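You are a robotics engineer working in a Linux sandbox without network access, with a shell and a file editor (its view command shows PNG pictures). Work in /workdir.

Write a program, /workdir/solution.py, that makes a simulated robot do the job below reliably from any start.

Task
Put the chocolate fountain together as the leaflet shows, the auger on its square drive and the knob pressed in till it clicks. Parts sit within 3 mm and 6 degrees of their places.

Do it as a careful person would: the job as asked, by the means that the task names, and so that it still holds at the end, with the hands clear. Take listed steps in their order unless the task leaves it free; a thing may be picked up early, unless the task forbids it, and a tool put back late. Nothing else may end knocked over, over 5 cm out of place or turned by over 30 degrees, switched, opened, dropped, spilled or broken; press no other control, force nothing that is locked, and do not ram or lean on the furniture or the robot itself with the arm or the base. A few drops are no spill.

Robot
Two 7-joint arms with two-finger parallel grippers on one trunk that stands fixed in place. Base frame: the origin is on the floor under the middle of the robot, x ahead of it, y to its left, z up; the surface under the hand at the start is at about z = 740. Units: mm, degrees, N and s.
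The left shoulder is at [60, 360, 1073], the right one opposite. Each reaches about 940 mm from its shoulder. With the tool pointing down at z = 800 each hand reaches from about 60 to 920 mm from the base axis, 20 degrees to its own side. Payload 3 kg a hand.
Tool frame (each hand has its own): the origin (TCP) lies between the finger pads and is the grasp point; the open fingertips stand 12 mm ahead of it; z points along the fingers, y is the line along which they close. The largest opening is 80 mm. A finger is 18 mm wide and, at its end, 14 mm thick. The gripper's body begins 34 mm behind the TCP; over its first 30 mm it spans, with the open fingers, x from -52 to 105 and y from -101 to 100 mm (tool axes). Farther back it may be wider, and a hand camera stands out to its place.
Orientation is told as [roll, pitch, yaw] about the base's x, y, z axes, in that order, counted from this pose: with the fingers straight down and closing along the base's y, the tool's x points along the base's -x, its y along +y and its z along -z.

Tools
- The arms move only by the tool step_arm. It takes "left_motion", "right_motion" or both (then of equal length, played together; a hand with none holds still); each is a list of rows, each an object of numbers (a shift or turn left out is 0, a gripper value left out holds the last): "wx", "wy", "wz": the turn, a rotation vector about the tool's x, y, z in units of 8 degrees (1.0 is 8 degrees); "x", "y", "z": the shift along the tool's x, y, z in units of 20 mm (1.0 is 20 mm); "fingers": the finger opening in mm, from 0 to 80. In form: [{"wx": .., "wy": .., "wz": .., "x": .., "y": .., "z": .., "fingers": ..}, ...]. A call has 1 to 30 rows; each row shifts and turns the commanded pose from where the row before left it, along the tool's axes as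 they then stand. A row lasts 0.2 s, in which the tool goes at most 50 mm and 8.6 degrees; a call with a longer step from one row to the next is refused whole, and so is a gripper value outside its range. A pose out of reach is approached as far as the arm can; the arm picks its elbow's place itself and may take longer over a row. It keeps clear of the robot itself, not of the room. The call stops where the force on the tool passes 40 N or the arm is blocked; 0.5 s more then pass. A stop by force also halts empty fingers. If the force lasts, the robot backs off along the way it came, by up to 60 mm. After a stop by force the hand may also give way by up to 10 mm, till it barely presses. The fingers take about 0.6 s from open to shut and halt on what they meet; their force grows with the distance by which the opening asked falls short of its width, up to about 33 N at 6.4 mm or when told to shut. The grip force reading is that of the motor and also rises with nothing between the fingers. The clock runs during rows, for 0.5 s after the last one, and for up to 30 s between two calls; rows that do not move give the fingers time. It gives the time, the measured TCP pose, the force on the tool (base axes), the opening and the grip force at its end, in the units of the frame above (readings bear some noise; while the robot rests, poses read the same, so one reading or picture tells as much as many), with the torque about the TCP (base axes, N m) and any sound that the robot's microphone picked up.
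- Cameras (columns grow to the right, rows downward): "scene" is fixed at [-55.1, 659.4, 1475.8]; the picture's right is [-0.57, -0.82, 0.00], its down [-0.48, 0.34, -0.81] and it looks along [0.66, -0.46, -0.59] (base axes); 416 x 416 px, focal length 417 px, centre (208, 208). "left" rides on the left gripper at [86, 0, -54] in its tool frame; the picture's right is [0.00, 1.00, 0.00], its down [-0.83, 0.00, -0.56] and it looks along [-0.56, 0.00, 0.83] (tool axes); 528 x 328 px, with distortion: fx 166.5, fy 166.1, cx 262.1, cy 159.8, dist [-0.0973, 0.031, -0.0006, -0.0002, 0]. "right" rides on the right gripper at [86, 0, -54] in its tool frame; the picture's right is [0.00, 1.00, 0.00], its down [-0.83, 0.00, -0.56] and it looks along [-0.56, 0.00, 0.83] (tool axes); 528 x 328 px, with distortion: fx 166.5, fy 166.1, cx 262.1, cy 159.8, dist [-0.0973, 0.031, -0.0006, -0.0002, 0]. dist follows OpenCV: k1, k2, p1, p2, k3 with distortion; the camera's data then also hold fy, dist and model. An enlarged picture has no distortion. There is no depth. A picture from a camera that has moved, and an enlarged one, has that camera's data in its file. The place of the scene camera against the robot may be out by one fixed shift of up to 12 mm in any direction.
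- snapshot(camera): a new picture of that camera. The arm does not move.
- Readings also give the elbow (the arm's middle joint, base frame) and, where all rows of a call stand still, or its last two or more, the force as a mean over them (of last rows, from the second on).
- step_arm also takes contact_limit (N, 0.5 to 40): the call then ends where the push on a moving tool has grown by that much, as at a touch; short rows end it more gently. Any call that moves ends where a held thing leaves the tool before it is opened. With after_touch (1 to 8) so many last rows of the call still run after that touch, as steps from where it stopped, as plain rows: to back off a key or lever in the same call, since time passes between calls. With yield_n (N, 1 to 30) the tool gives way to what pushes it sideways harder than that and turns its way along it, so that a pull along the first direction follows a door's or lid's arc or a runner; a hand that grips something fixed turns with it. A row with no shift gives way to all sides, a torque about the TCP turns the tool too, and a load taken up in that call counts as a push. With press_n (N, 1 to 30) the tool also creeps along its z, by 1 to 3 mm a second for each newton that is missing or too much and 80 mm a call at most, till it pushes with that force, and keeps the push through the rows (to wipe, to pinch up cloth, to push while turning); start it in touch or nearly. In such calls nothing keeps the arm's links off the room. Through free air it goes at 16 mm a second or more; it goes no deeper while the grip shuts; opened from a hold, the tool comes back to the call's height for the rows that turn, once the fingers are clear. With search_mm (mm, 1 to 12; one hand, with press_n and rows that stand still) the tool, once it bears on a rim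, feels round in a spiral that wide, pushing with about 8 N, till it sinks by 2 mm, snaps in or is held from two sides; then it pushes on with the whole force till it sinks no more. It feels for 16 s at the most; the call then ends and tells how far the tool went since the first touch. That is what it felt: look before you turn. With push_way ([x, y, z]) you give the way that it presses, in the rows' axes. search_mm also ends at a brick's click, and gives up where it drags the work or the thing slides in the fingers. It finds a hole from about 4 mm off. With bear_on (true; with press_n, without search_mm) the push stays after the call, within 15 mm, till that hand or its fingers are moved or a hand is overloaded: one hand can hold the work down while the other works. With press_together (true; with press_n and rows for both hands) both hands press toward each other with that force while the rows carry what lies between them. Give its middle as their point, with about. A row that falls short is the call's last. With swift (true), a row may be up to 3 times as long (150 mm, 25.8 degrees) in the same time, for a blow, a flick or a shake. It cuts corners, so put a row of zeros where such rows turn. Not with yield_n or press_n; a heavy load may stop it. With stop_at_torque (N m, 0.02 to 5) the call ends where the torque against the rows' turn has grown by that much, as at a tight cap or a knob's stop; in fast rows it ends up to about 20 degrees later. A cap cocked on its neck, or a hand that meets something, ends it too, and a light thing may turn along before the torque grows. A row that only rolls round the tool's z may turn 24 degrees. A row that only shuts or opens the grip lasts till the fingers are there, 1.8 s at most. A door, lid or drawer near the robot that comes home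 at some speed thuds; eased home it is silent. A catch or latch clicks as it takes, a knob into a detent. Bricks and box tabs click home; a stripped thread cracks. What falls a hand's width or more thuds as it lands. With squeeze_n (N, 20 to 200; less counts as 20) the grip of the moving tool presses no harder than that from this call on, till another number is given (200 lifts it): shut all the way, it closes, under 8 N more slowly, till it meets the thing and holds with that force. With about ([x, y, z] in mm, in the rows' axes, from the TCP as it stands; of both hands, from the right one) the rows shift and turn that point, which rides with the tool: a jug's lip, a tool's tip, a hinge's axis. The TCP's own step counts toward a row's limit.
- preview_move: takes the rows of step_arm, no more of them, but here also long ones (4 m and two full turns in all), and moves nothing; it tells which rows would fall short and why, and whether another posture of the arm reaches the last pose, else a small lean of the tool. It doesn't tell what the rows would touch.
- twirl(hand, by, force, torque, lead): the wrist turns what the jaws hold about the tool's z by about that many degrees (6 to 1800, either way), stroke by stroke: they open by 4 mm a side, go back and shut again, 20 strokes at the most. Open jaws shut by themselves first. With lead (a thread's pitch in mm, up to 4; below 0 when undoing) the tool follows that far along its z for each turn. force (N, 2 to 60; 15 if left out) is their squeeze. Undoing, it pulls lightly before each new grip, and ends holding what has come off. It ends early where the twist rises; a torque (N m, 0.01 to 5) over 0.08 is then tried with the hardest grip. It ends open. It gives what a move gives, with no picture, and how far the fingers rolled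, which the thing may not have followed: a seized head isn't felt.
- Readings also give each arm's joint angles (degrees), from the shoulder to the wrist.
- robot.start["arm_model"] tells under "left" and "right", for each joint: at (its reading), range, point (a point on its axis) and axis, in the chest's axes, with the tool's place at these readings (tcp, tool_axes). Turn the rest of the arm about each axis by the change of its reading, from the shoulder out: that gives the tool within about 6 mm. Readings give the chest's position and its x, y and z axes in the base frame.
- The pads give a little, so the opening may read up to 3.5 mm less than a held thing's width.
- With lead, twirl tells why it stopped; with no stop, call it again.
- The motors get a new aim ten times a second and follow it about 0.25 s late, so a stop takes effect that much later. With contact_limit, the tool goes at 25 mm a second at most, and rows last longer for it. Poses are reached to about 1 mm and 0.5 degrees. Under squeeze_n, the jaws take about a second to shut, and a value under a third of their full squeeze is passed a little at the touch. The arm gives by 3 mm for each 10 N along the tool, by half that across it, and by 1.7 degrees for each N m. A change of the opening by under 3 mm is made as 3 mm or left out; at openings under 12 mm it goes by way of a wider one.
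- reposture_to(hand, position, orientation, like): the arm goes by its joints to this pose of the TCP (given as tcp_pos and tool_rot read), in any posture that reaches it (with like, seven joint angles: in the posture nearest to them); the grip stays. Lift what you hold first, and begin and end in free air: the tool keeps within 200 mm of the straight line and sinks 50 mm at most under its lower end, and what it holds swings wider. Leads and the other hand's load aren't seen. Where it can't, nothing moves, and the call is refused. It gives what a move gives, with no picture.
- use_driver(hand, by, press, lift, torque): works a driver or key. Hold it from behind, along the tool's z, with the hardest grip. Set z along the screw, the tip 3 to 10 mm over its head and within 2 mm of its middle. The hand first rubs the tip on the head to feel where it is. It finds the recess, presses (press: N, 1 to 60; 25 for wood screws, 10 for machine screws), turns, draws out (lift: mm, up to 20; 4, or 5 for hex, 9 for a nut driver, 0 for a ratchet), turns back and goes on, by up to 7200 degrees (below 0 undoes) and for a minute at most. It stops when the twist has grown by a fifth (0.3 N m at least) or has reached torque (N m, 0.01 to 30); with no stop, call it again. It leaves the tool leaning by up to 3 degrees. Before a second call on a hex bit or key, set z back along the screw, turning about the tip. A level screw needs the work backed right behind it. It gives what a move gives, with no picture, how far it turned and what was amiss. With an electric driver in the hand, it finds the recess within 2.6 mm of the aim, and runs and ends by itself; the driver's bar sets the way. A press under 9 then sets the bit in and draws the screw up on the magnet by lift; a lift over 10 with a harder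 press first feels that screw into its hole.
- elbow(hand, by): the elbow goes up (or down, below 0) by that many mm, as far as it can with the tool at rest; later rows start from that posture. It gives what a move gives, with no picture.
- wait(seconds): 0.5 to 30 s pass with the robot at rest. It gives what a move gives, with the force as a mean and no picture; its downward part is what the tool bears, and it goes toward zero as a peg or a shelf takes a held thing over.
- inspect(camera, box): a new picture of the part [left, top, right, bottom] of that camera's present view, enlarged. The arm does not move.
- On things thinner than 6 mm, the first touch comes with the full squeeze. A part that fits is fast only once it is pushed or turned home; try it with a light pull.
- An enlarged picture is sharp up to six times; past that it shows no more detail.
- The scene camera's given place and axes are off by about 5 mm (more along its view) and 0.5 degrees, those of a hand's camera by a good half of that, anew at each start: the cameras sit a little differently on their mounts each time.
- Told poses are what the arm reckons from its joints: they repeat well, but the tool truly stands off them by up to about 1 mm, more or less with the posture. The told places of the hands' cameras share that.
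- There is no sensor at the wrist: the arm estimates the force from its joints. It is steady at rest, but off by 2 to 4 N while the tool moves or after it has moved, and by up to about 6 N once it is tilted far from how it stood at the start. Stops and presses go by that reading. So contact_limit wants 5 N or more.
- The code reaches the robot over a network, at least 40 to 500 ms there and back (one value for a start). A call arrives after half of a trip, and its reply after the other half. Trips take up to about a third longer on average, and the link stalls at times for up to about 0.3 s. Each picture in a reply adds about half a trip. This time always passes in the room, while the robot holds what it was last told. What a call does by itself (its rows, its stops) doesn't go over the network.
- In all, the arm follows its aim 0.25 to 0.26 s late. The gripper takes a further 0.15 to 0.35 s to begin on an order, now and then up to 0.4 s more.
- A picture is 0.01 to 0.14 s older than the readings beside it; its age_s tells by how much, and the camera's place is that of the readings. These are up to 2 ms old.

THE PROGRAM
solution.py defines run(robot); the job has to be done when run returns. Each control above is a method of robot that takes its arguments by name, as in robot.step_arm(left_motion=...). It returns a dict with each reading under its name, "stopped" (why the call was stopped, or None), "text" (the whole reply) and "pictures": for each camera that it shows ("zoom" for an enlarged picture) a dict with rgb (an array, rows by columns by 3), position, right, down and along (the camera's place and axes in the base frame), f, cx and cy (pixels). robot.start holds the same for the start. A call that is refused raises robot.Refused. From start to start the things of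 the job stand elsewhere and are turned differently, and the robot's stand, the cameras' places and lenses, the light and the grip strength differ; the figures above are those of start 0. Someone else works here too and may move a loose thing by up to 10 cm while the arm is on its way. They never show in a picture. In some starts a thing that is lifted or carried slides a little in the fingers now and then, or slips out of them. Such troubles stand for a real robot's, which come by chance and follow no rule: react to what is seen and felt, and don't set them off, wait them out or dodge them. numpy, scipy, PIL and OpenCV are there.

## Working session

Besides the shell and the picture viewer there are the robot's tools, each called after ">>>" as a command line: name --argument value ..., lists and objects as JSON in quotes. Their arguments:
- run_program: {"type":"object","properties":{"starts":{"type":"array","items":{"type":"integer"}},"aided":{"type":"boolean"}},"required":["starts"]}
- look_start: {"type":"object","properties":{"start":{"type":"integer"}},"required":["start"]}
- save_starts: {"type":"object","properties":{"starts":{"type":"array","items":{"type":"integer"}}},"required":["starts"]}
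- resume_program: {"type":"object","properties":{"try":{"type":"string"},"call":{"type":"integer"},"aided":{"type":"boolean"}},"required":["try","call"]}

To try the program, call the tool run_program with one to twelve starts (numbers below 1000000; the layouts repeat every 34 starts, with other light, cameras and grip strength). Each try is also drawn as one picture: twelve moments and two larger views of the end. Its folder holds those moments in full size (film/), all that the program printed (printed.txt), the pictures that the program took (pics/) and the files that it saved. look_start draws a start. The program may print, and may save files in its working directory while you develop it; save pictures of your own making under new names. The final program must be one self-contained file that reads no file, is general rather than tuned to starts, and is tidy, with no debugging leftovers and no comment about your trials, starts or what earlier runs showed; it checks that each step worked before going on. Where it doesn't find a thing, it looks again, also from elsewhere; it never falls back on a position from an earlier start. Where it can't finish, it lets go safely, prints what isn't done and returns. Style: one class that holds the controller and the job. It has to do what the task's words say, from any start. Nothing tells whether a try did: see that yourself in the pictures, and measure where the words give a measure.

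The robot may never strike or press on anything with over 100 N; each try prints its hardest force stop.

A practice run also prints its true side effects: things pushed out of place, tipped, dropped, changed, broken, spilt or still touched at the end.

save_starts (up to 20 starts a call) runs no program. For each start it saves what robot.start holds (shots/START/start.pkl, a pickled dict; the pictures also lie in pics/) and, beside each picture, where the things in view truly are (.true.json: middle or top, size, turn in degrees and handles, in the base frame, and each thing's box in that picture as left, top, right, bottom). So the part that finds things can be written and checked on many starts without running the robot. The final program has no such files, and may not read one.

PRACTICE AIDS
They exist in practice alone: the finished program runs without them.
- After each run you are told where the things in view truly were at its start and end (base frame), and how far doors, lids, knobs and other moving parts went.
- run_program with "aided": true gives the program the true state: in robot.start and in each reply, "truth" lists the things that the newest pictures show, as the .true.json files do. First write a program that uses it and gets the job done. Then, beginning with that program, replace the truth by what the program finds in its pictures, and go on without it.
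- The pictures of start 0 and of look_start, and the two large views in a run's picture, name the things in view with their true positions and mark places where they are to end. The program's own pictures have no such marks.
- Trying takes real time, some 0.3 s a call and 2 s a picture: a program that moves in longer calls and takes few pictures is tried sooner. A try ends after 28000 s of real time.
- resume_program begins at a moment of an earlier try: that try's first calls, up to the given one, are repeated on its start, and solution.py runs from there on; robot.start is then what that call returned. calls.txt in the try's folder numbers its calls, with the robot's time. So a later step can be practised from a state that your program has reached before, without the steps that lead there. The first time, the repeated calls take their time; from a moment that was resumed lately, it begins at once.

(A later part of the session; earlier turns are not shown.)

View /tmp/m.png

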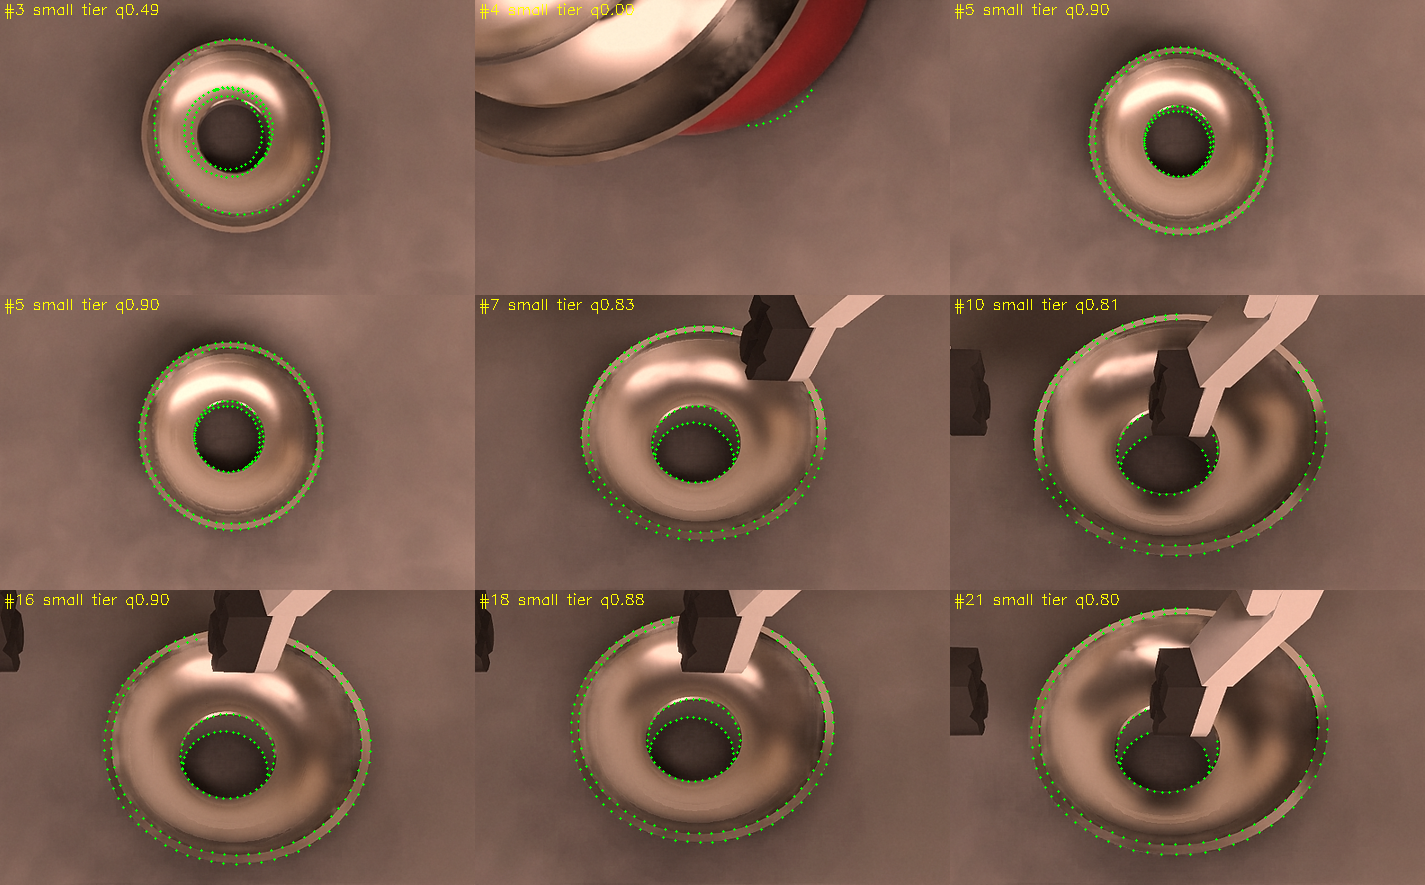

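```bash
cd /workdir && ls && wc -l src/*.py && cat src/a_head.py src/b_geom.py
```

```text
build.sh
cal0.npy
cal0.py
dbg.py
e1.py
e2.py
e3.py
e4.py
ed.py
elb.py
elb2.py
final.sh
fk.py
lay.py
layouts.txt
lg.sh
lib0.py
m1.py
m2.py
m3.py
m4.py
m5.py
m_all.py
m_emu.py
m_emu2.py
m_emu3.py
meas.py
mk.sh
mkres.py
mock.py
mont.py
off.py
outc.py
ov.py
pic.py
pics
qs.py
runs
shots
show.py
slips.py
sm.sh
solution.py
src
start0
t_110.py
t_all.py
t_aug.py
t_cr.py
t_cr2.py
t_cr3.py
t_cr4.py
t_cr5.py
t_dark.py
t_exp.py
t_fall.py
t_fit.py
t_ho.py
t_hung.py
t_id.py
t_inv.py
t_k.py
t_k2.py
t_knob.py
t_knob2.py
t_knob3.py
t_leaf.py
t_perch.py
t_plan.py
t_refit.py
t_route.py
t_shift.py
t_sunk.py
t_sweep.py
t_top.py
t_tub.py
t_var.py
t_why.py
vis0.py
  294 src/a_head.py
  123 src/b_geom.py
  267 src/c_vis.py
  177 src/d_mot.py
  254 src/e_look.py
  129 src/f_plan.py
  241 src/g_job.py
  100 src/h_top.py
 1585 total
"""Put the chocolate fountain together with two arms and their hand cameras.

Each part is found by matching its known outline to the pictures, taken by a grip that clears its
neighbours, measured again in the fingers, lowered onto the fountain by feel and checked by eye.
Units are mm, degrees and N. A pose is [x, y, z, roll, pitch, yaw]; a frame is a 4 x 4 matrix.
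"""
import itertools

import cv2
import numpy as np
from scipy.optimize import least_squares
from scipy.sparse.csgraph import dijkstra
from scipy.spatial.transform import Rotation

TABLE = 740.0
SIDE = {"left": 1, "right": -1}
OTHER = {"left": "right", "right": "left"}
DOWN = np.diag([-1.0, 1.0, -1.0, 1.0])
UP = np.array([0.0, 0.0, 1.0])
GRIP = np.array([[-1, 0, 0, 0], [0, 1, 0, 0], [0, 0, -1, 6], [0, 0, 0, 1.0]])  # the tool, from its pads' middle
PARK = {hand: np.array([340.0, 470 * side, 1080, 0, 0, 0]) for hand, side in SIDE.items()}
OPEN = 80.0
RELEASE = 10.0  # how much wider than a part the fingers open to let it go
LOOK = 65.0  # height over a grip from which the thing is measured
HOVER = 22.0  # height over the fountain at which a part is lined up
STAND = 22.0  # height of the auger's foot on its stand
STRAY = 100.0  # how far a thing may be from where it was last seen
SURE = 0.58  # the share of its edges that a thing has to show to count as found
PITCHES = (0, -12, -24, -33, -39, -50, 15, 30, 42, 55)
LEVELS = (0, 20, 50, 80)  # heights at which a fallen part may rest on other things
RIGHTING = (45, 55)  # pitches from which the wrist can stand a lying part up
PARK_JOINTS = [0, -47, 0, 158, 0, 70, 0]

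# The forearm as balls, the elbow first: share of the way from the wrist, offset along its hinge, radius.
FOREARM = np.array([(share, 0, 68) for share in np.linspace(1, 0, 9)]
                   + [(0, 45, 60), (0, 85, 58), (0.2, 75, 52), (0.35, 60, 52), (0.5, 30, 65)])

# How the colour changes across an edge, going outward, as weights on red, green and blue.
ANY = (0, 0, 0)
DARK_IN = (0.33, 0.33, 0.33)
BRIGHT_IN = (-0.33, -0.33, -0.33)
RED_IN = (-1, 1, 0)
RED_OUT = (1, -1, 0)
WOOD_IN = (-0.7, 0, 0.7)


def tier_shape(bore, rim):
    collar = bore + 3.5
    return dict(
        profile=[(bore, 17.5), (bore + 18, 0), (rim, 0), (rim - 1, 3), (0.6 * rim + 0.4 * collar, 13),
                 (collar, 19), (collar, 32), (bore, 32)],
        rings=[(bore, 32, DARK_IN), (collar, 32, ANY), (collar, 19, ANY), (rim, 0.5, ANY)],
        under=[(rim - 2.7, 0, ANY), (bore + 0.3, 17.5, DARK_IN)], walls=[(collar, 19, 32, ANY)],
        marks=[(bore, 32, DARK_IN), (bore, 32, DARK_IN), (rim - 4, 5, BRIGHT_IN)])


def stand_shape(half, height):
    return dict(profile=[(0, 0), (half, 0), (half, height), (0, height)], square=True,
                squares=[(half, height, ANY), (half, 0, ANY)], silhouette=WOOD_IN,
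                marks=[(1.12 * half, height - 4, WOOD_IN)], blur=5, turns=range(0, 90, 3))


# Things in their own frames. profile: (radius, height) corners of the solid. rings, squares: level
# edges (radius, height, colour). under: rings that are clear only from below. walls: cylinders
# (radius, bottom, top, colour) whose sides show. flight: a helix (radius, top, lead). marks: rings
# that still show in a wide picture. turns: the yaws that look different. enough: the share of its
# edges that a fit has to meet.
SHAPES = {
    "base": dict(
        profile=[(0, 0), (78, 0), (78, 35), (70, 50), (50.2, 50), (50.2, 58), (48, 58), (46, 54),
                 (46, 50), (4, 50), (4, 74), (2, 77), (0, 77)],
        rings=[(48.0, 58, DARK_IN), (50.2, 58, RED_OUT)],
        marks=[(76, 40, RED_IN), (52, 54, RED_OUT), (45, 54, RED_IN)]),
    "drive": dict(
        profile=[(0, 50), (4, 50), (4, 74), (2.5, 77), (0, 77)], square=True,
        squares=[(2.5, 77, ANY), (4, 74, ANY)], turns=range(0, 90, 4)),
    "basin": dict(
        profile=[(7.4, 0), (46, 0), (48, 9), (88.2, 28), (88.2, 34), (85.2, 34), (84, 30),
                 (42, 11.5), (42, 4), (29.6, 4), (29.6, 26), (27.8, 26), (26, 22), (26, 4), (7.4, 4)],
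        rings=[(88.2, 34, ANY), (85.2, 34, ANY), (29.6, 26, ANY), (7.4, 4, ANY), (42, 11.5, ANY)],
        marks=[(88, 34, BRIGHT_IN), (88, 34, ANY), (42, 11.5, ANY)]),
    "auger stand": dict(stand_shape(40, 22), hull=[(0, 0), (40, 0), (40, 22), (5, 22), (5, 42), (0, 42)]),
    "knob stand": stand_shape(30, 20),
    "auger": dict(
        profile=[(0, 0), (10, 0), (10, 30), (4.5, 30), (4.5, 146.5), (2, 150), (0, 150)],
        hull=[(0, 0), (10, 0), (10, 136), (4.5, 136), (4.5, 150), (0, 150)],
        rings=[(10, 0, ANY), (4.5, 147, ANY), (2, 150.5, ANY)],
        walls=[(10, 0, 30, ANY), (4.5, 138, 147, ANY)], flight=(10.25, 135.6, 15),
        turns=range(0, 360, 90), enough=0.4),
    "column": dict(
        profile=[(11, 0), (25.5, 0), (25.5, 57), (22.5, 57), (22.5, 94), (19.5, 94), (19.5, 131),
                 (16.5, 131), (16.5, 167), (15.5, 168), (11, 168)],
        rings=[(11.1, 168, DARK_IN), (16.5, 167, ANY), (19.5, 130, ANY), (22.5, 93, ANY),
               (25.5, 56.8, ANY), (25.5, 0, ANY)],
        walls=[(16.5, 131, 167, ANY), (19.5, 94, 130, ANY), (22.5, 57, 93, ANY), (25.5, 0, 57, ANY)],
        marks=[(11, 168, DARK_IN), (17, 168, BRIGHT_IN)], blur=1),
    "large tier": tier_shape(23, 68),
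    "middle tier": tier_shape(20, 56),
    "small tier": tier_shape(17, 44),
    "crown": dict(
        profile=[(17.2, 2.5), (18.8, 0), (20.4, 0), (20.4, 11), (28.1, 18.5), (28.1, 27), (25, 27), (25, 19),
                 (18.2, 12.8), (6.6, 12.8), (5.8, 9.8), (17.2, 9.8)],
        rings=[(28.1, 27, ANY), (25, 27, ANY), (6.6, 12.8, ANY), (18.2, 12.8, ANY), (20.4, 0.3, ANY)],
        under=[(28.1, 18.5, ANY), (5.8, 9.8, ANY)],
        marks=[(28, 27, BRIGHT_IN), (28, 27, BRIGHT_IN), (7, 12.8, DARK_IN)]),
    "knob": dict(
        profile=[(0, 0), (4.7, 0), (5.7, 1.2), (5.7, 9), (11, 9), (11, 35), (6, 39), (0, 39)],
        rings=[(4.7, 0, ANY), (5.7, 1.2, ANY), (11, 9, ANY), (11, 35, ANY), (6, 39, ANY)],
        walls=[(5.7, 1.2, 9, ANY), (11, 9, 35, ANY)], silhouette=ANY, enough=0.45),
    "tub": dict(profile=[(0, 0), (50, 0), (53, 98), (57, 98), (57, 110), (0, 110)],
                rings=[(57, 110, ANY), (57, 98, ANY)], silhouette=RED_IN, marks=[(56, 106, RED_IN)]),
}

# Parts on their sides. tilt: how far they lean. marks: their outline, or their sides, so long.
# hold: where along it the fingers take it. shifts: the places, skews and rolls of other grips.
ACROSS = [*range(-6, 7, 2), *range(174, 187, 2)]
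LYING = {
    "knob": dict(tilt=90, marks=[(13, 11, DARK_IN)], blur=2.5, turns=range(0, 360, 6), hold=33,
                 shifts=((16, 23, 30), range(-180, 180, 15), (0, -8, 8))),
    "auger": dict(tilt=90, marks=[(9, 10, BRIGHT_IN)], blur=2.5, length=130, turns=ACROSS, hold=122,
                  shifts=((10, 40, 70, 100, 128), (0, 180), (0, -8, 8))),
    "column": dict(tilt=94.6, marks=[(22, 23, ANY)], blur=3, length=150, turns=ACROSS, hold=149,
                   shifts=((15, 45, 75, 112, 149), (0, 180), (0, -8, 8))),
    "crown": dict(tilt=67, marks=[(25, 24, BRIGHT_IN)], blur=3, turns=range(0, 360, 10), hold=23,
                  shifts=((23,), (0, 180), (0, -8, 8))),
}

# Parts upside down. A tier is taken from its bore to its rim, so far aside from its middle and so
# rolled. pitches: those to try first, and the next.
UPSET = {
    "crown": dict(tip=16, width=41, pitches=(RIGHTING, PITCHES)),
    "large tier": dict(tip=10, width=47, aside=44, roll=10, pitches=([15], [0, 24])),
    "middle tier": dict(tip=9.5, width=39, aside=36.5, roll=10, pitches=([15], [0, 24])),
    "small tier": dict(tip=9, width=31, aside=29, roll=10, pitches=([15], [0, 24])),
}

# The leaflet's steps. onto: what the part is aimed at. seat: its foot's height over the table when
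# home. entry: that height where it first meets the fountain. tip: how low the fingertips take it.
STEPS = {
    "basin": dict(onto="base", seat=50, entry=77, tip=17.3, width=59, spares=[8], pitches=(0, -10, 10)),
    "auger": dict(onto="drive", seat=54, entry=77, tip=112, width=20, pitches=PITCHES[:-2],
                  spares=[18, 9], twists=(0, 12, -12, 25, -25)),
    "column": dict(onto="basin", seat=54, entry=204, tip=140, width=33, pitches=PITCHES[:-2],
                   spares=[18, 9]),
    "large tier": dict(onto="column", seat=94, entry=222, tip=21, width=53, slides=70),
    "middle tier": dict(onto="column", seat=131.3, entry=222, tip=21, width=47, slides=35),
    "small tier": dict(onto="column", seat=168, entry=222, tip=21, width=41, slides=5),
    "crown": dict(onto="column", seat=212.7, entry=222, tip=14, width=56),
    "knob": dict(onto="crown", seat=217, entry=240, width=22, slides=2, spares=[18, 9], swings=(0, 5, -5, 10, -10)),
}
TIERS = ("large tier", "middle tier", "small tier")
SOUGHT = ("base", "basin", "auger stand", "knob stand", "crown", "large tier", "middle tier",
          "small tier", "column", "tub", "knob")
LEAFLET_HALF, LEAFLET_TOP, LEAFLET_LEAN, WALL_BEHIND = 210.0, 265.0, np.radians(30), 200.0
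CELL, PAD = 0.25, 110.0


def frame_at(point, yaw=0.0, pitch=0.0, roll=0.0):
    frame = np.eye(4)
    frame[:3, :3] = Rotation.from_euler("xyz", [roll, pitch, yaw], degrees=True).as_matrix()
    frame[:3, 3] = point
    return frame


def tool_frames(poses):
    poses = np.atleast_2d(poses)
    frames = np.tile(np.eye(4), (len(poses), 1, 1))
    frames[:, :3, :3] = Rotation.from_euler("xyz", poses[:, 3:], degrees=True).as_matrix()
    frames[:, :3, 3] = poses[:, :3]
    return frames @ DOWN


def tool_frame(pose):
    return tool_frames(pose)[0]


def carry(frame, points):
    """Points given in a frame (or in each of a stack of frames), in the frame's parent."""
    origin = frame[:3, 3] if frame.ndim == 2 else frame[:, None, :3, 3]
    return np.asarray(points, float) @ np.swapaxes(frame[..., :3, :3], -1, -2) + origin


def local(frame, points):
    return (points - frame[:3, 3]) @ frame[:3, :3]


def shifted(frame, shift):
    return frame_at(shift) @ frame


def moved(pose, shift):
    return pose + np.r_[shift, 0, 0, 0]


def unit(vectors):
    return vectors / (np.linalg.norm(vectors, axis=-1, keepdims=True) + 1e-9)


def wrap(angle, period=360.0):
    return (angle + period / 2) % period - period / 2


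def heading(vector):
    return np.degrees(np.arctan2(vector[..., 1], vector[..., 0]))


def lean(frame):
    return np.degrees(np.arccos(np.clip(frame[2, 2], -1, 1)))


def radius_of(name):
    return max(radius for radius, _ in SHAPES[name]["profile"])


def height_of(name):
    return max(z for _, z in SHAPES[name]["profile"])


def middle_of(name, frame):
    return carry(frame, UP * height_of(name) / 2)


def lies(frame):
    return 45 < lean(frame) <= 135


def upset(frame):
    return lean(frame) > 135


def yaw_of(frame):
    """How a thing is turned; if it lies, the way its foot points."""
    return heading(-frame[:3, 2] if lies(frame) else frame[:3, 0])


def tilts_of(name):
    """The leans at which a thing can rest on the table."""
    return [0] * (name != "knob") + ([LYING[name]["tilt"]] if name in LYING else []) + [180] * (name in UPSET)


def resting(name, point, yaw, tilt=0):
    """A thing's frame on the table, with its middle over the point."""
    frame = frame_at([point[0], point[1], 0], yaw, -tilt) @ frame_at(-height_of(name) / 2 * UP)
    lowest = carry(frame, [(-radius, 0, z) for radius, z in SHAPES[name]["profile"]])[:, 2].min()
    return shifted(frame, (TABLE - lowest) * UP)


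def spun(frame, turn):
    """The frame turned about its own z."""
    return frame @ frame_at([0, 0, 0], turn)


def swung(grip, swing):
    """A held thing's frame in the tool's, turned about the line between the pads."""
    return frame_at([0, 0, 6], 0, swing) @ frame_at([0, 0, -6]) @ grip


def tipped(name, frame, yaw, pitch=0.0, roll=0.0):
    """The frame turned about the thing's middle, by angles about the base's axes."""
    middle = middle_of(name, frame)
    return frame_at(middle, yaw, pitch, roll) @ frame_at(-middle) @ frame


def settled(name, frame):
    """The frame laid flat on the table."""
    tilt = min(tilts_of(name), key=lambda rest: abs(rest - lean(frame)))
    flat = resting(name, middle_of(name, frame), heading(-frame[:3, 2]), tilt)
    return spun(flat, heading((np.linalg.inv(flat) @ frame)[:3, 0]))


class Fountain:
    def __init__(self, robot):
        self.robot = robot
        self.reading = robot.start
        self.yaw = {hand: robot.start[hand + "_tool_rot"][2] for hand in SIDE}
        self.shoulder = {hand: np.add(robot.start["arm_model"][hand]["point"][1],
                                      robot.start["chest position"]) for hand in SIDE}
        self.lens = {hand: robot.start["pictures"][hand] for hand in SIDE}
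        self.mount = {hand: np.linalg.inv(self.tool(hand)) @ self.camera_frame(self.lens[hand])
                      for hand in SIDE}
        self.trim = {hand: np.eye(4) for hand in SIDE}
        self.fields = {}
        self.place = {}
        self.lost = set(SOUGHT)
        self.fallen = set()
        self.held = {}
        self.calibrated = set()
        self.leaflet_match = 0.5
        self.turned = {"base": 0}
        self.clicked = False
        self.proof = {}
        self.stack = ["base"]
        self.troubles = np.empty((0, 6))

    # ---- solids and free room ----

    def field(self, name, kind):
        """Signed distance from a thing's profile, on a grid of radius and height."""
        if (name, kind) not in self.fields:
            corners = np.array(SHAPES[name].get(kind, SHAPES[name]["profile"]), float) + [0, PAD]
            width, height = ((corners.max(0) + PAD) / CELL).astype(int)
            solid = np.zeros((height, width), np.uint8)
            cv2.fillPoly(solid, [np.round(corners / CELL).astype(np.int32)], 1)
            outside, inside = (cv2.distanceTransform(m, cv2.DIST_L2, 5) for m in (1 - solid, solid))
            self.fields[name, kind] = (outside - np.maximum(inside - 1, 0)) * CELL
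        return self.fields[name, kind]

    def distance(self, name, frame, points, kind="profile", spread=0.0):
        """Signed distance of the points from a thing that is taken as wider by spread."""
        x, y, z = np.moveaxis(local(frame, points), -1, 0)
        if name == "leaflet":
            front = z * np.sin(LEAFLET_LEAN) - x * np.cos(LEAFLET_LEAN)
            return np.maximum.reduce([front, np.abs(y) - LEAFLET_HALF - 10, z - LEAFLET_TOP]) - spread
        radius = np.maximum(abs(x), abs(y)) if SHAPES[name].get("square") else np.hypot(x, y)
        field = self.field(name, kind)
        rows = np.clip((z + PAD) / CELL + 0.5, 0, field.shape[0] - 1).astype(int)
        return field[rows, np.clip((radius - spread) / CELL + 0.5, 0, field.shape[1] - 1).astype(int)]

    @staticmethod
    def hand_balls(opening):
        """The gripper and wrist as balls (x, y, z, radius) in the tool frame."""
        half, grid = opening / 2, itertools.product
        balls = [(x, s * (half + y), z, 4) for x, s, y, z in grid((-5, 0, 5), (-1, 1), (4, 10), (8, 2, -4))]
        balls += [(x, s * (half + y), z, 7) for x, s, (y, z) in grid((-4, 4), (-1, 1), ((14, -13), (19, -25)))]
        balls += [(x, y, -44, 10) for x, y in grid((-10, 0, 10), np.linspace(-92, 92, 17))]
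        balls += [(0, y, z, 23) for y, z in grid(np.linspace(-82, 82, 7), (-64, -86))]
        balls += [(-38, 0, -64, 19), (-38, 0, -85, 19), (93, 0, -63, 19), (68, 0, -75, 10), (45, 0, -85, 10),
                  (0, 0, -137, 48), (-45, 45, -130, 26), (-45, -45, -130, 26), (0, 0, -195, 56), (0, 0, -245, 52)]
        return np.array(balls, float)

    @staticmethod
    def skin(name, frame):
        """Points spread over a thing's surface."""
        corners = np.array(SHAPES[name].get("hull", SHAPES[name]["profile"]), float)
        points = []
        for a, b in zip(corners, np.roll(corners, 1, 0)):
            for radius, z in np.linspace(a, b, int(np.linalg.norm(b - a) / 18) + 1, endpoint=False):
                turn = np.linspace(0, 2 * np.pi, int(radius / 3) + 4, endpoint=False)
                points += [(radius * np.cos(t), radius * np.sin(t), z) for t in turn]
        return carry(frame, points)

    def posture(self, hand, poses):
        """The forearm's balls at each pose, with the elbow up, and the slack left to the joints' limits."""
        poses = np.atleast_2d(poses)
        frames, shoulder = tool_frames(poses), self.shoulder[hand]
        along = frames[:, :3, 2]
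        flange = frames[:, :3, 3] - 207 * along
        forearm = unit(flange - shoulder)
        for _ in range(4):
            out = unit(forearm - along * (forearm * along).sum(1, keepdims=True))
            wrist = flange - 88 * out
            span = np.linalg.norm(wrist - shoulder, axis=1, keepdims=True)
            line = (wrist - shoulder) / span
            rise = unit(UP - line * line[:, 2:])
            part = np.clip((span ** 2 + 326.6 ** 2 - 392.8 ** 2) / (2 * span), -326.6, 326.6)
            height = np.sqrt(326.6 ** 2 - part ** 2)
            elbow = shoulder + part * line + height * rise
            dip = np.arctan2(height, span - part) + np.radians(12.1)
            forearm = np.cos(dip) * line - np.sin(dip) * rise
        twist = np.degrees(np.arctan2(-(out * frames[:, :3, 1]).sum(1), -(out * frames[:, :3, 0]).sum(1)))
        rough = poses[:, 5] - heading(wrist - shoulder)
        twist = SIDE[hand] * (rough + wrap(twist - rough))
        bend = np.degrees(np.arccos(np.clip((forearm * along).sum(1), -1, 1)))
        limits = [0.5 * (716 - span[:, 0]), 0.5 * (span[:, 0] - 230), twist + 195, 100 - twist, bend - 12, 150 - bend]
        arms = np.stack([elbow - wrist, SIDE[hand] * np.cross(along, out)], 1)
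        return wrist[:, None] + FOREARM[:, :2] @ arms, np.min(limits, axis=0)

    def arm_balls(self, hand, poses, opening):
        forearm, slack = self.posture(hand, poses)
        tool = self.hand_balls(opening)
        return np.hstack([carry(tool_frames(poses), tool[:, :3]), forearm]), np.r_[tool[:, 3], FOREARM[:, 2]], slack

    def room(self, hand, poses, opening=OPEN, load=None, skip=(), floor=0.0, far=None):
        """The gap that arm and load (name, grip) leave at each pose; the joints' limits count as walls.

        The things in skip are left out, and fingers and load may come nearer to the table by floor.
        The other hand is at the pose far, or else parked.
        """
        poses = np.atleast_2d(poses)
        centres, radii, slack = self.arm_balls(hand, poses, opening)
        result, within = 3 + 2 * slack, slack > -15
        if not within.any():
            return result
        centres = centres[within]
        far_centres, far_radii, _ = self.arm_balls(OTHER[hand], PARK[OTHER[hand]] if far is None else far, OPEN)
        big, far_big = radii > 15, far_radii > 15
        apart = np.linalg.norm(centres[:, big, None] - far_centres[0, far_big], axis=-1)
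        gaps = [result[within], (apart - radii[big, None] - far_radii[far_big]).min((1, 2)) - 25]
        if load:
            extra = carry(tool_frames(poses[within]), self.skin(*load))
            centres, radii = np.hstack([centres, extra]), np.r_[radii, np.zeros(extra.shape[1])]
        gaps.append((centres[..., 2] - radii + floor * (radii < 8)).min(1) - TABLE)
        if "leaflet" in self.place:
            gaps.append(self.place["leaflet"][0, 3] + WALL_BEHIND - (centres[..., 0] + radii).max(1))
        gaps += [(self.distance(name, frame, centres, "hull", STRAY * self.astray(name)) - radii).min(1)
                 for name, frame in self.place.items() if name not in skip]
        result[within] = np.min(gaps, axis=0)
        return result

    @staticmethod
    def path(corners, stride=15.0, turn=6.0):
        """Poses along straight legs through the corners, the first corner left out."""
        legs = []
        for a, b in zip(corners, corners[1:]):
            count = max(np.linalg.norm(b[:3] - a[:3]) / stride, np.abs(b[3:] - a[3:]).sum() / turn, 1)
            legs.append(np.linspace(a, b, int(np.ceil(count)) + 1)[1:])
        return np.vstack(legs)

    def azimuth(self, hand, point):
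        return float(heading(np.asarray(point[:3]) - self.shoulder[hand]))

    def pose_for(self, hand, frame):
        """A tool frame as a pose, its yaw within the turn that this wrist can make."""
        angles = Rotation.from_matrix((frame @ DOWN)[:3, :3]).as_euler("xyz", degrees=True)
        middle = self.azimuth(hand, frame[:3, 3]) - 47 * SIDE[hand]
        return np.r_[frame[:3, 3], angles[:2], middle + wrap(angles[2] - middle)]
```

```bash
cd /workdir && cat src/f_plan.py src/h_top.py
```

```text
    # ---- planning a grip ----

    def grips(self, name, pitch, final):
        """Tool frames that take the thing at this pitch, each with the thing's width and a cost.

        Only a final grip has to serve for putting the thing on.
        """
        frame, step = self.place[name], STEPS[name]
        if upset(frame):
            frame, step = frame @ frame_at(height_of(name) * UP, 0, 180), UPSET[name]
        depth = 6 * np.cos(np.radians(pitch)) + 9 * abs(np.sin(np.radians(pitch)))
        if not lies(frame):
            aside, roll = step.get("aside", 0), step.get("roll", 0)
            tools = [(frame @ frame_at((step["tip"] + depth) * UP, yaw - yaw_of(frame))
                      @ frame_at([short * np.sign(pitch), aside, 0], 0, pitch, roll) @ GRIP, short)
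                     for yaw in range(-180, 180, 15) for short in ([0] if final or aside else [0, 7])]
            return [(tool, step["width"], short + 60 * abs(tool[2, 1])) for tool, short in tools]
        grips, shape, places = [], SHAPES[name], LYING[name]["shifts"][0]
        radius, height = np.array(shape.get("hull", shape["profile"])).T
        choices = [(LYING[name]["hold"], 0, 0)] if final else itertools.product(*LYING[name]["shifts"])
        for along, skew, roll in choices:
            sin, cos = np.sin(np.radians(skew)), abs(np.cos(np.radians(skew)))
            near = height > along - 17 if "length" in LYING[name] and name != "auger" else height >= 0
            sides = np.array([(along - height) * sin + side * radius * cos for side in (-1, 1)])[:, near]
            width, centre = np.ptp(sides), carry(frame, along * UP)
            over = max(2 + depth + (width / 2 + 19) * abs(np.sin(np.radians(roll))), centre[2] - TABLE)
            level = frame_at([*centre[:2], TABLE + over], heading(frame[:3, 2]) + skew)
            tool = level @ frame_at([0, sides.min() + width / 2, 0], 0, pitch, roll) @ GRIP
            cost = 0.3 * abs(wrap(skew, 90)) + 3 * abs(sin) + 0.4 * abs(roll) + 0.3 * abs(along - np.mean(places))
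            grips.append((tool, round(width), 0 if final else cost))
        return grips

    def best_pick(self, hand, name, pitch, final=True):
        """The roomiest way for this hand to take the thing at this pitch, or None."""
        picks, spares = [], STEPS[name].get("spares", [18])
        for (tool, width, cost), spare in itertools.product(self.grips(name, pitch, final), spares):
            pose, opening = self.pose_for(hand, tool), min(width + spare, OPEN)
            gap = self.room(hand, pose, opening, skip=[name], floor=20)[0]
            if gap > 2:
                above = [moved(pose, height * UP) for height in (12, 25, 45, LOOK)]
                gap = min(gap, self.room(hand, above, opening, skip=[name], floor=20).min(),
                          self.room(hand, above[-1])[0] + 1)
            if gap > 2:
                merit = min(gap, 22) + 0.3 * spare - 0.25 * abs(pitch) - cost - self.strain(hand, pose)
                picks.append(dict(name=name, hand=hand, pose=pose, width=width, merit=merit, opening=opening,
                                  grip=np.linalg.inv(tool) @ self.place[name]))
        return max(picks, key=lambda pick: pick["merit"], default=None)

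    def strain(self, hand, pose):
        """A cost for joints near their limits, a twisted wrist and a pose like those that met with trouble."""
        cramp, twist = max(30 - self.posture(hand, pose)[1][0], 0), abs(pose[5] - self.azimuth(hand, pose))
        return 0.35 * cramp + 0.03 * twist + 6 * self.misgiving(pose)[0]

    def best_put(self, hand, name, grip, width):
        """The best pose that holds the part on its seat, with the height over its seat where it is let go."""
        step, best = STEPS[name], None
        heights = np.r_[0:12:2, 12:step["entry"] - step["seat"] + HOVER + 8:4.0]
        yaws = self.turned["base"] + np.arange(0, 360, 90) if name == "auger" else range(0, 360, 15)
        for yaw in yaws:
            pose = self.pose_for(hand, self.seat(name, yaw) @ np.linalg.inv(grip))
            gaps = self.room(hand, np.array([moved(pose, height * UP) for height in heights]), width + RELEASE)
            gaps = np.minimum.accumulate(gaps[::-1])[::-1]
            low = int(np.argmax(gaps > 1.5))
            if gaps[low] > 1.5 and heights[low] <= step.get("slides", 0):
                around = self.room(hand, moved(pose, heights[low] * UP), OPEN, skip=self.stack)[0]
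                merit = min(around, 25) - self.strain(hand, moved(pose, heights[-1] * UP))
                if best is None or merit > best["merit"]:
                    best = dict(pose=pose, slide=heights[low], merit=merit)
        return best

    def seat(self, name, yaw):
        return frame_at(self.place["base"][:3, 3] + STEPS[name]["seat"] * UP, yaw)

    def plan(self, name, puts=None):
        """The best grip that serves both to take the part and to put it on, or None."""
        if upset(self.place[name]):
            return None
        plans, puts = [], {} if puts is None else puts
        pitches = RIGHTING if lies(self.place[name]) else STEPS[name].get("pitches", PITCHES)
        for hand, pitch in itertools.product(SIDE, pitches):
            pick = puts.get((hand, pitch), True) and self.best_pick(hand, name, pitch)
            if pick and (hand, pitch) not in puts:
                puts[hand, pitch] = self.best_put(hand, name, pick["grip"], pick["width"])
            if pick and puts[hand, pitch]:
                plans.append(dict(pick, merit=pick["merit"] + puts[hand, pitch]["merit"]))
        return max(plans, key=lambda plan: plan["merit"], default=None)

    def plan_shift(self, name):
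        """The best grip by which to shift the part on the table, and to turn it over if it is upset; or None."""
        picks = []
        for pitches in UPSET[name]["pitches"] if upset(self.place[name]) else [PITCHES]:
            picks = picks or list(filter(None, (self.best_pick(hand, name, pitch, final=False)
                                                for hand in SIDE for pitch in pitches)))
        return max(picks, key=lambda pick: pick["merit"], default=None)

    def free_spot(self, hand):
        """A pose that sets the load down where it can then be taken for the fountain; an upset crown on its side."""
        name, grip = self.load(hand)
        rest = self.held[hand]["rest"]
        if name == "auger" and not lies(rest):
            poses = [self.pose_for(hand, self.on_stand(yaw) @ np.linalg.inv(grip)) for yaw in range(0, 360, 90)]
            return poses[int(np.argmax(self.room(hand, poses)))]
        tilted = tool_frame([0, 0, 0, 0, -30, 0]) @ grip
        if name == "crown" and upset(rest) and lean(tilted) < 110:
            rest = shifted(tilted, (TABLE - self.skin(name, tilted)[:, 2].min()) * UP)
        centred = shifted(rest, -middle_of(name, rest) * [1, 1, 0])
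        spots = np.array([(x, y, TABLE + 10) for x in range(360, 760, 40) for y in range(-440, 441, 40)], float)
        clear = np.min([self.distance(other, frame, spots, "hull", radius_of(name))
                        for other, frame in self.place.items()], axis=0)
        worth = np.minimum(clear, 120) - np.linalg.norm(spots - self.pose(hand)[:3], axis=1) / 8
        best, puts = (-np.inf, None), {}
        for number in [k for k in np.argsort(-worth) if clear[k] > 35][:60]:
            plan = None
            for yaw in range(0, 360, 30):
                frame = frame_at(spots[number] * [1, 1, 0], yaw) @ centred
                pose = self.pose_for(hand, frame @ np.linalg.inv(grip))
                if self.room(hand, [moved(pose, height * UP) for height in (9, LOOK)], floor=20).min() < 10:
                    continue
                if lies(rest) or plan is None:
                    self.place[name] = frame
                    plan = self.plan(name, puts) or dict(merit=-100)
                    del self.place[name]
                best = max(best, (plan["merit"] - self.strain(hand, pose), pose), key=lambda choice: choice[0])
            if best[0] > 30:
                break
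        if best[1] is None:
            raise RuntimeError(f"no place to set the {name} down")
        return best[1]

    def push_off(self, hand, name):
        """Push a tier by its low side off the column's shoulder above its seat; gives whether it hung there."""
        level = shifted(self.place[name], 30 * UP)
        frames = [tipped(name, level, 0, *tilt) for tilt in itertools.product((-8, 0, 8), repeat=2)]
        frame = self.measure(hand, name, frames, 4, [3, 3, 4, 6, 6, 0.01])
        if frame is None:
            return False
        rim = min(self.skin(name, frame), key=lambda point: point[2])
        out, poses = unit((rim - frame[:3, 3]) * [1, 1, 0]), []
        for turn, pitch in itertools.product((0, -20, 20, -40, 40), (0, -15)):
            touch = rim + out * (9 * np.cos(np.radians(turn)) + 14 * abs(np.sin(np.radians(turn))))
            poses.append(self.pose_for(hand, frame_at(touch, heading(-out) + turn, pitch) @ GRIP))
        touch = poses[int(np.argmax(np.minimum(self.room(hand, poses, 0), 10)))]
        self.travel(hand, moved(touch, 12 * out + LOOK * UP))
        self.fingers(hand, 0)
        self.settle(hand, moved(touch, 12 * out), 1.0)
        self.glide(hand, moved(touch, -4 * out), 1.5, contact_limit=5)
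        self.move(hand, moved(touch, 12 * out + 20 * UP), 15.0)
        self.rise(hand, LOOK)
        self.fingers(hand, OPEN)
        return True

    def press_knob(self, hand):
        """Press on the knob with shut fingers, harder step by step, till it clicks."""
        top = carry(self.place["knob"], height_of("knob") * UP)
        self.travel(hand, self.vantage(hand, top, 55, self.pose(hand)[5]))
        top = carry(self.check(hand, "knob", loose=2), height_of("knob") * UP)
        self.fingers(hand, 0)
        pose = self.pose(hand)
        touch = frame_at(top, pose[5], pose[4]) @ DOWN @ frame_at([8 * np.sign(pose[4].round(-1)), 0, -12])
        touch = self.pose_for(hand, touch)
        self.settle(hand, moved(touch, 8 * UP), 0.7)
        most = self.reading[hand + "_ft_force"][2] + 33
        self.glide(hand, moved(touch, -4 * UP), 1.5, contact_limit=5)
        while not self.clicked and self.reading[hand + "_ft_force"][2] < most and self.pose(hand)[2] > touch[2] - 6:
            if self.glide(hand, moved(self.pose(hand), -1.5 * UP)):
                break
        self.rise(hand, 50)
        self.fingers(hand, OPEN)
        if not self.clicked:
            raise RuntimeError("the knob didn't click")

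    # ---- the job ----

    def active(self):
        """The hand that holds something, or else the one that is at work."""
        return max(SIDE, key=lambda hand: (hand in self.held, np.abs(self.pose(hand) - PARK[hand]).max()))

    def prepare(self):
        """Find everything, and calibrate both cameras on the base."""
        self.find_again()
        self.survey(SOUGHT, [name for name in SOUGHT if name != "tub"])
        self.place["auger"] = self.on_stand(0)
        for hand in sorted(set(SIDE) - self.calibrated, reverse=True):
            self.calibrate(hand)

    def fit(self, name):
        """One step of the leaflet, taken up from wherever an earlier attempt left it."""
        if self.contorted(self.active()):
            self.park(self.active())
        self.find_again()
        for hand, held in list(self.held.items()):
            held["failures"] += 1
            if held["failures"] > 2 or held["name"] != name:
                self.set_down(hand)
        if name not in self.stack:
            if not self.held:
                self.fetch(name)
            self.put(self.active())
        if name == "knob" and not self.clicked:
            self.press_knob(self.active())
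        self.check(self.active(), name)

    def withdraw(self, hand):
        """Set down what the hand still holds, right below it if need be, and take the hand out of the way."""
        if hand in self.held:
            self.attempt(self.set_down, hand, times=1)
        if hand in self.held:
            self.let_down(hand)
        self.park(hand)

    def attempt(self, step, *arguments, times):
        """Run a step till it works; gives whether it did."""
        for _ in range(times):
            try:
                step(*arguments)
                return True
            except (RuntimeError, self.robot.Refused) as trouble:
                print(f"Trouble: {trouble}")
                self.troubles = np.vstack([self.troubles, self.pose(self.active())])
        return False

    def build(self):
        left = list(STEPS)
        if self.attempt(self.prepare, times=4):
            while left and self.attempt(self.fit, left[0], times=10):
                left.pop(0)
        for hand in (self.active(), OTHER[self.active()]):
            self.attempt(self.withdraw, hand, times=3)
        print("Not done: " + ", ".join(left) + " not in place." if left else "The fountain is put together.")
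```

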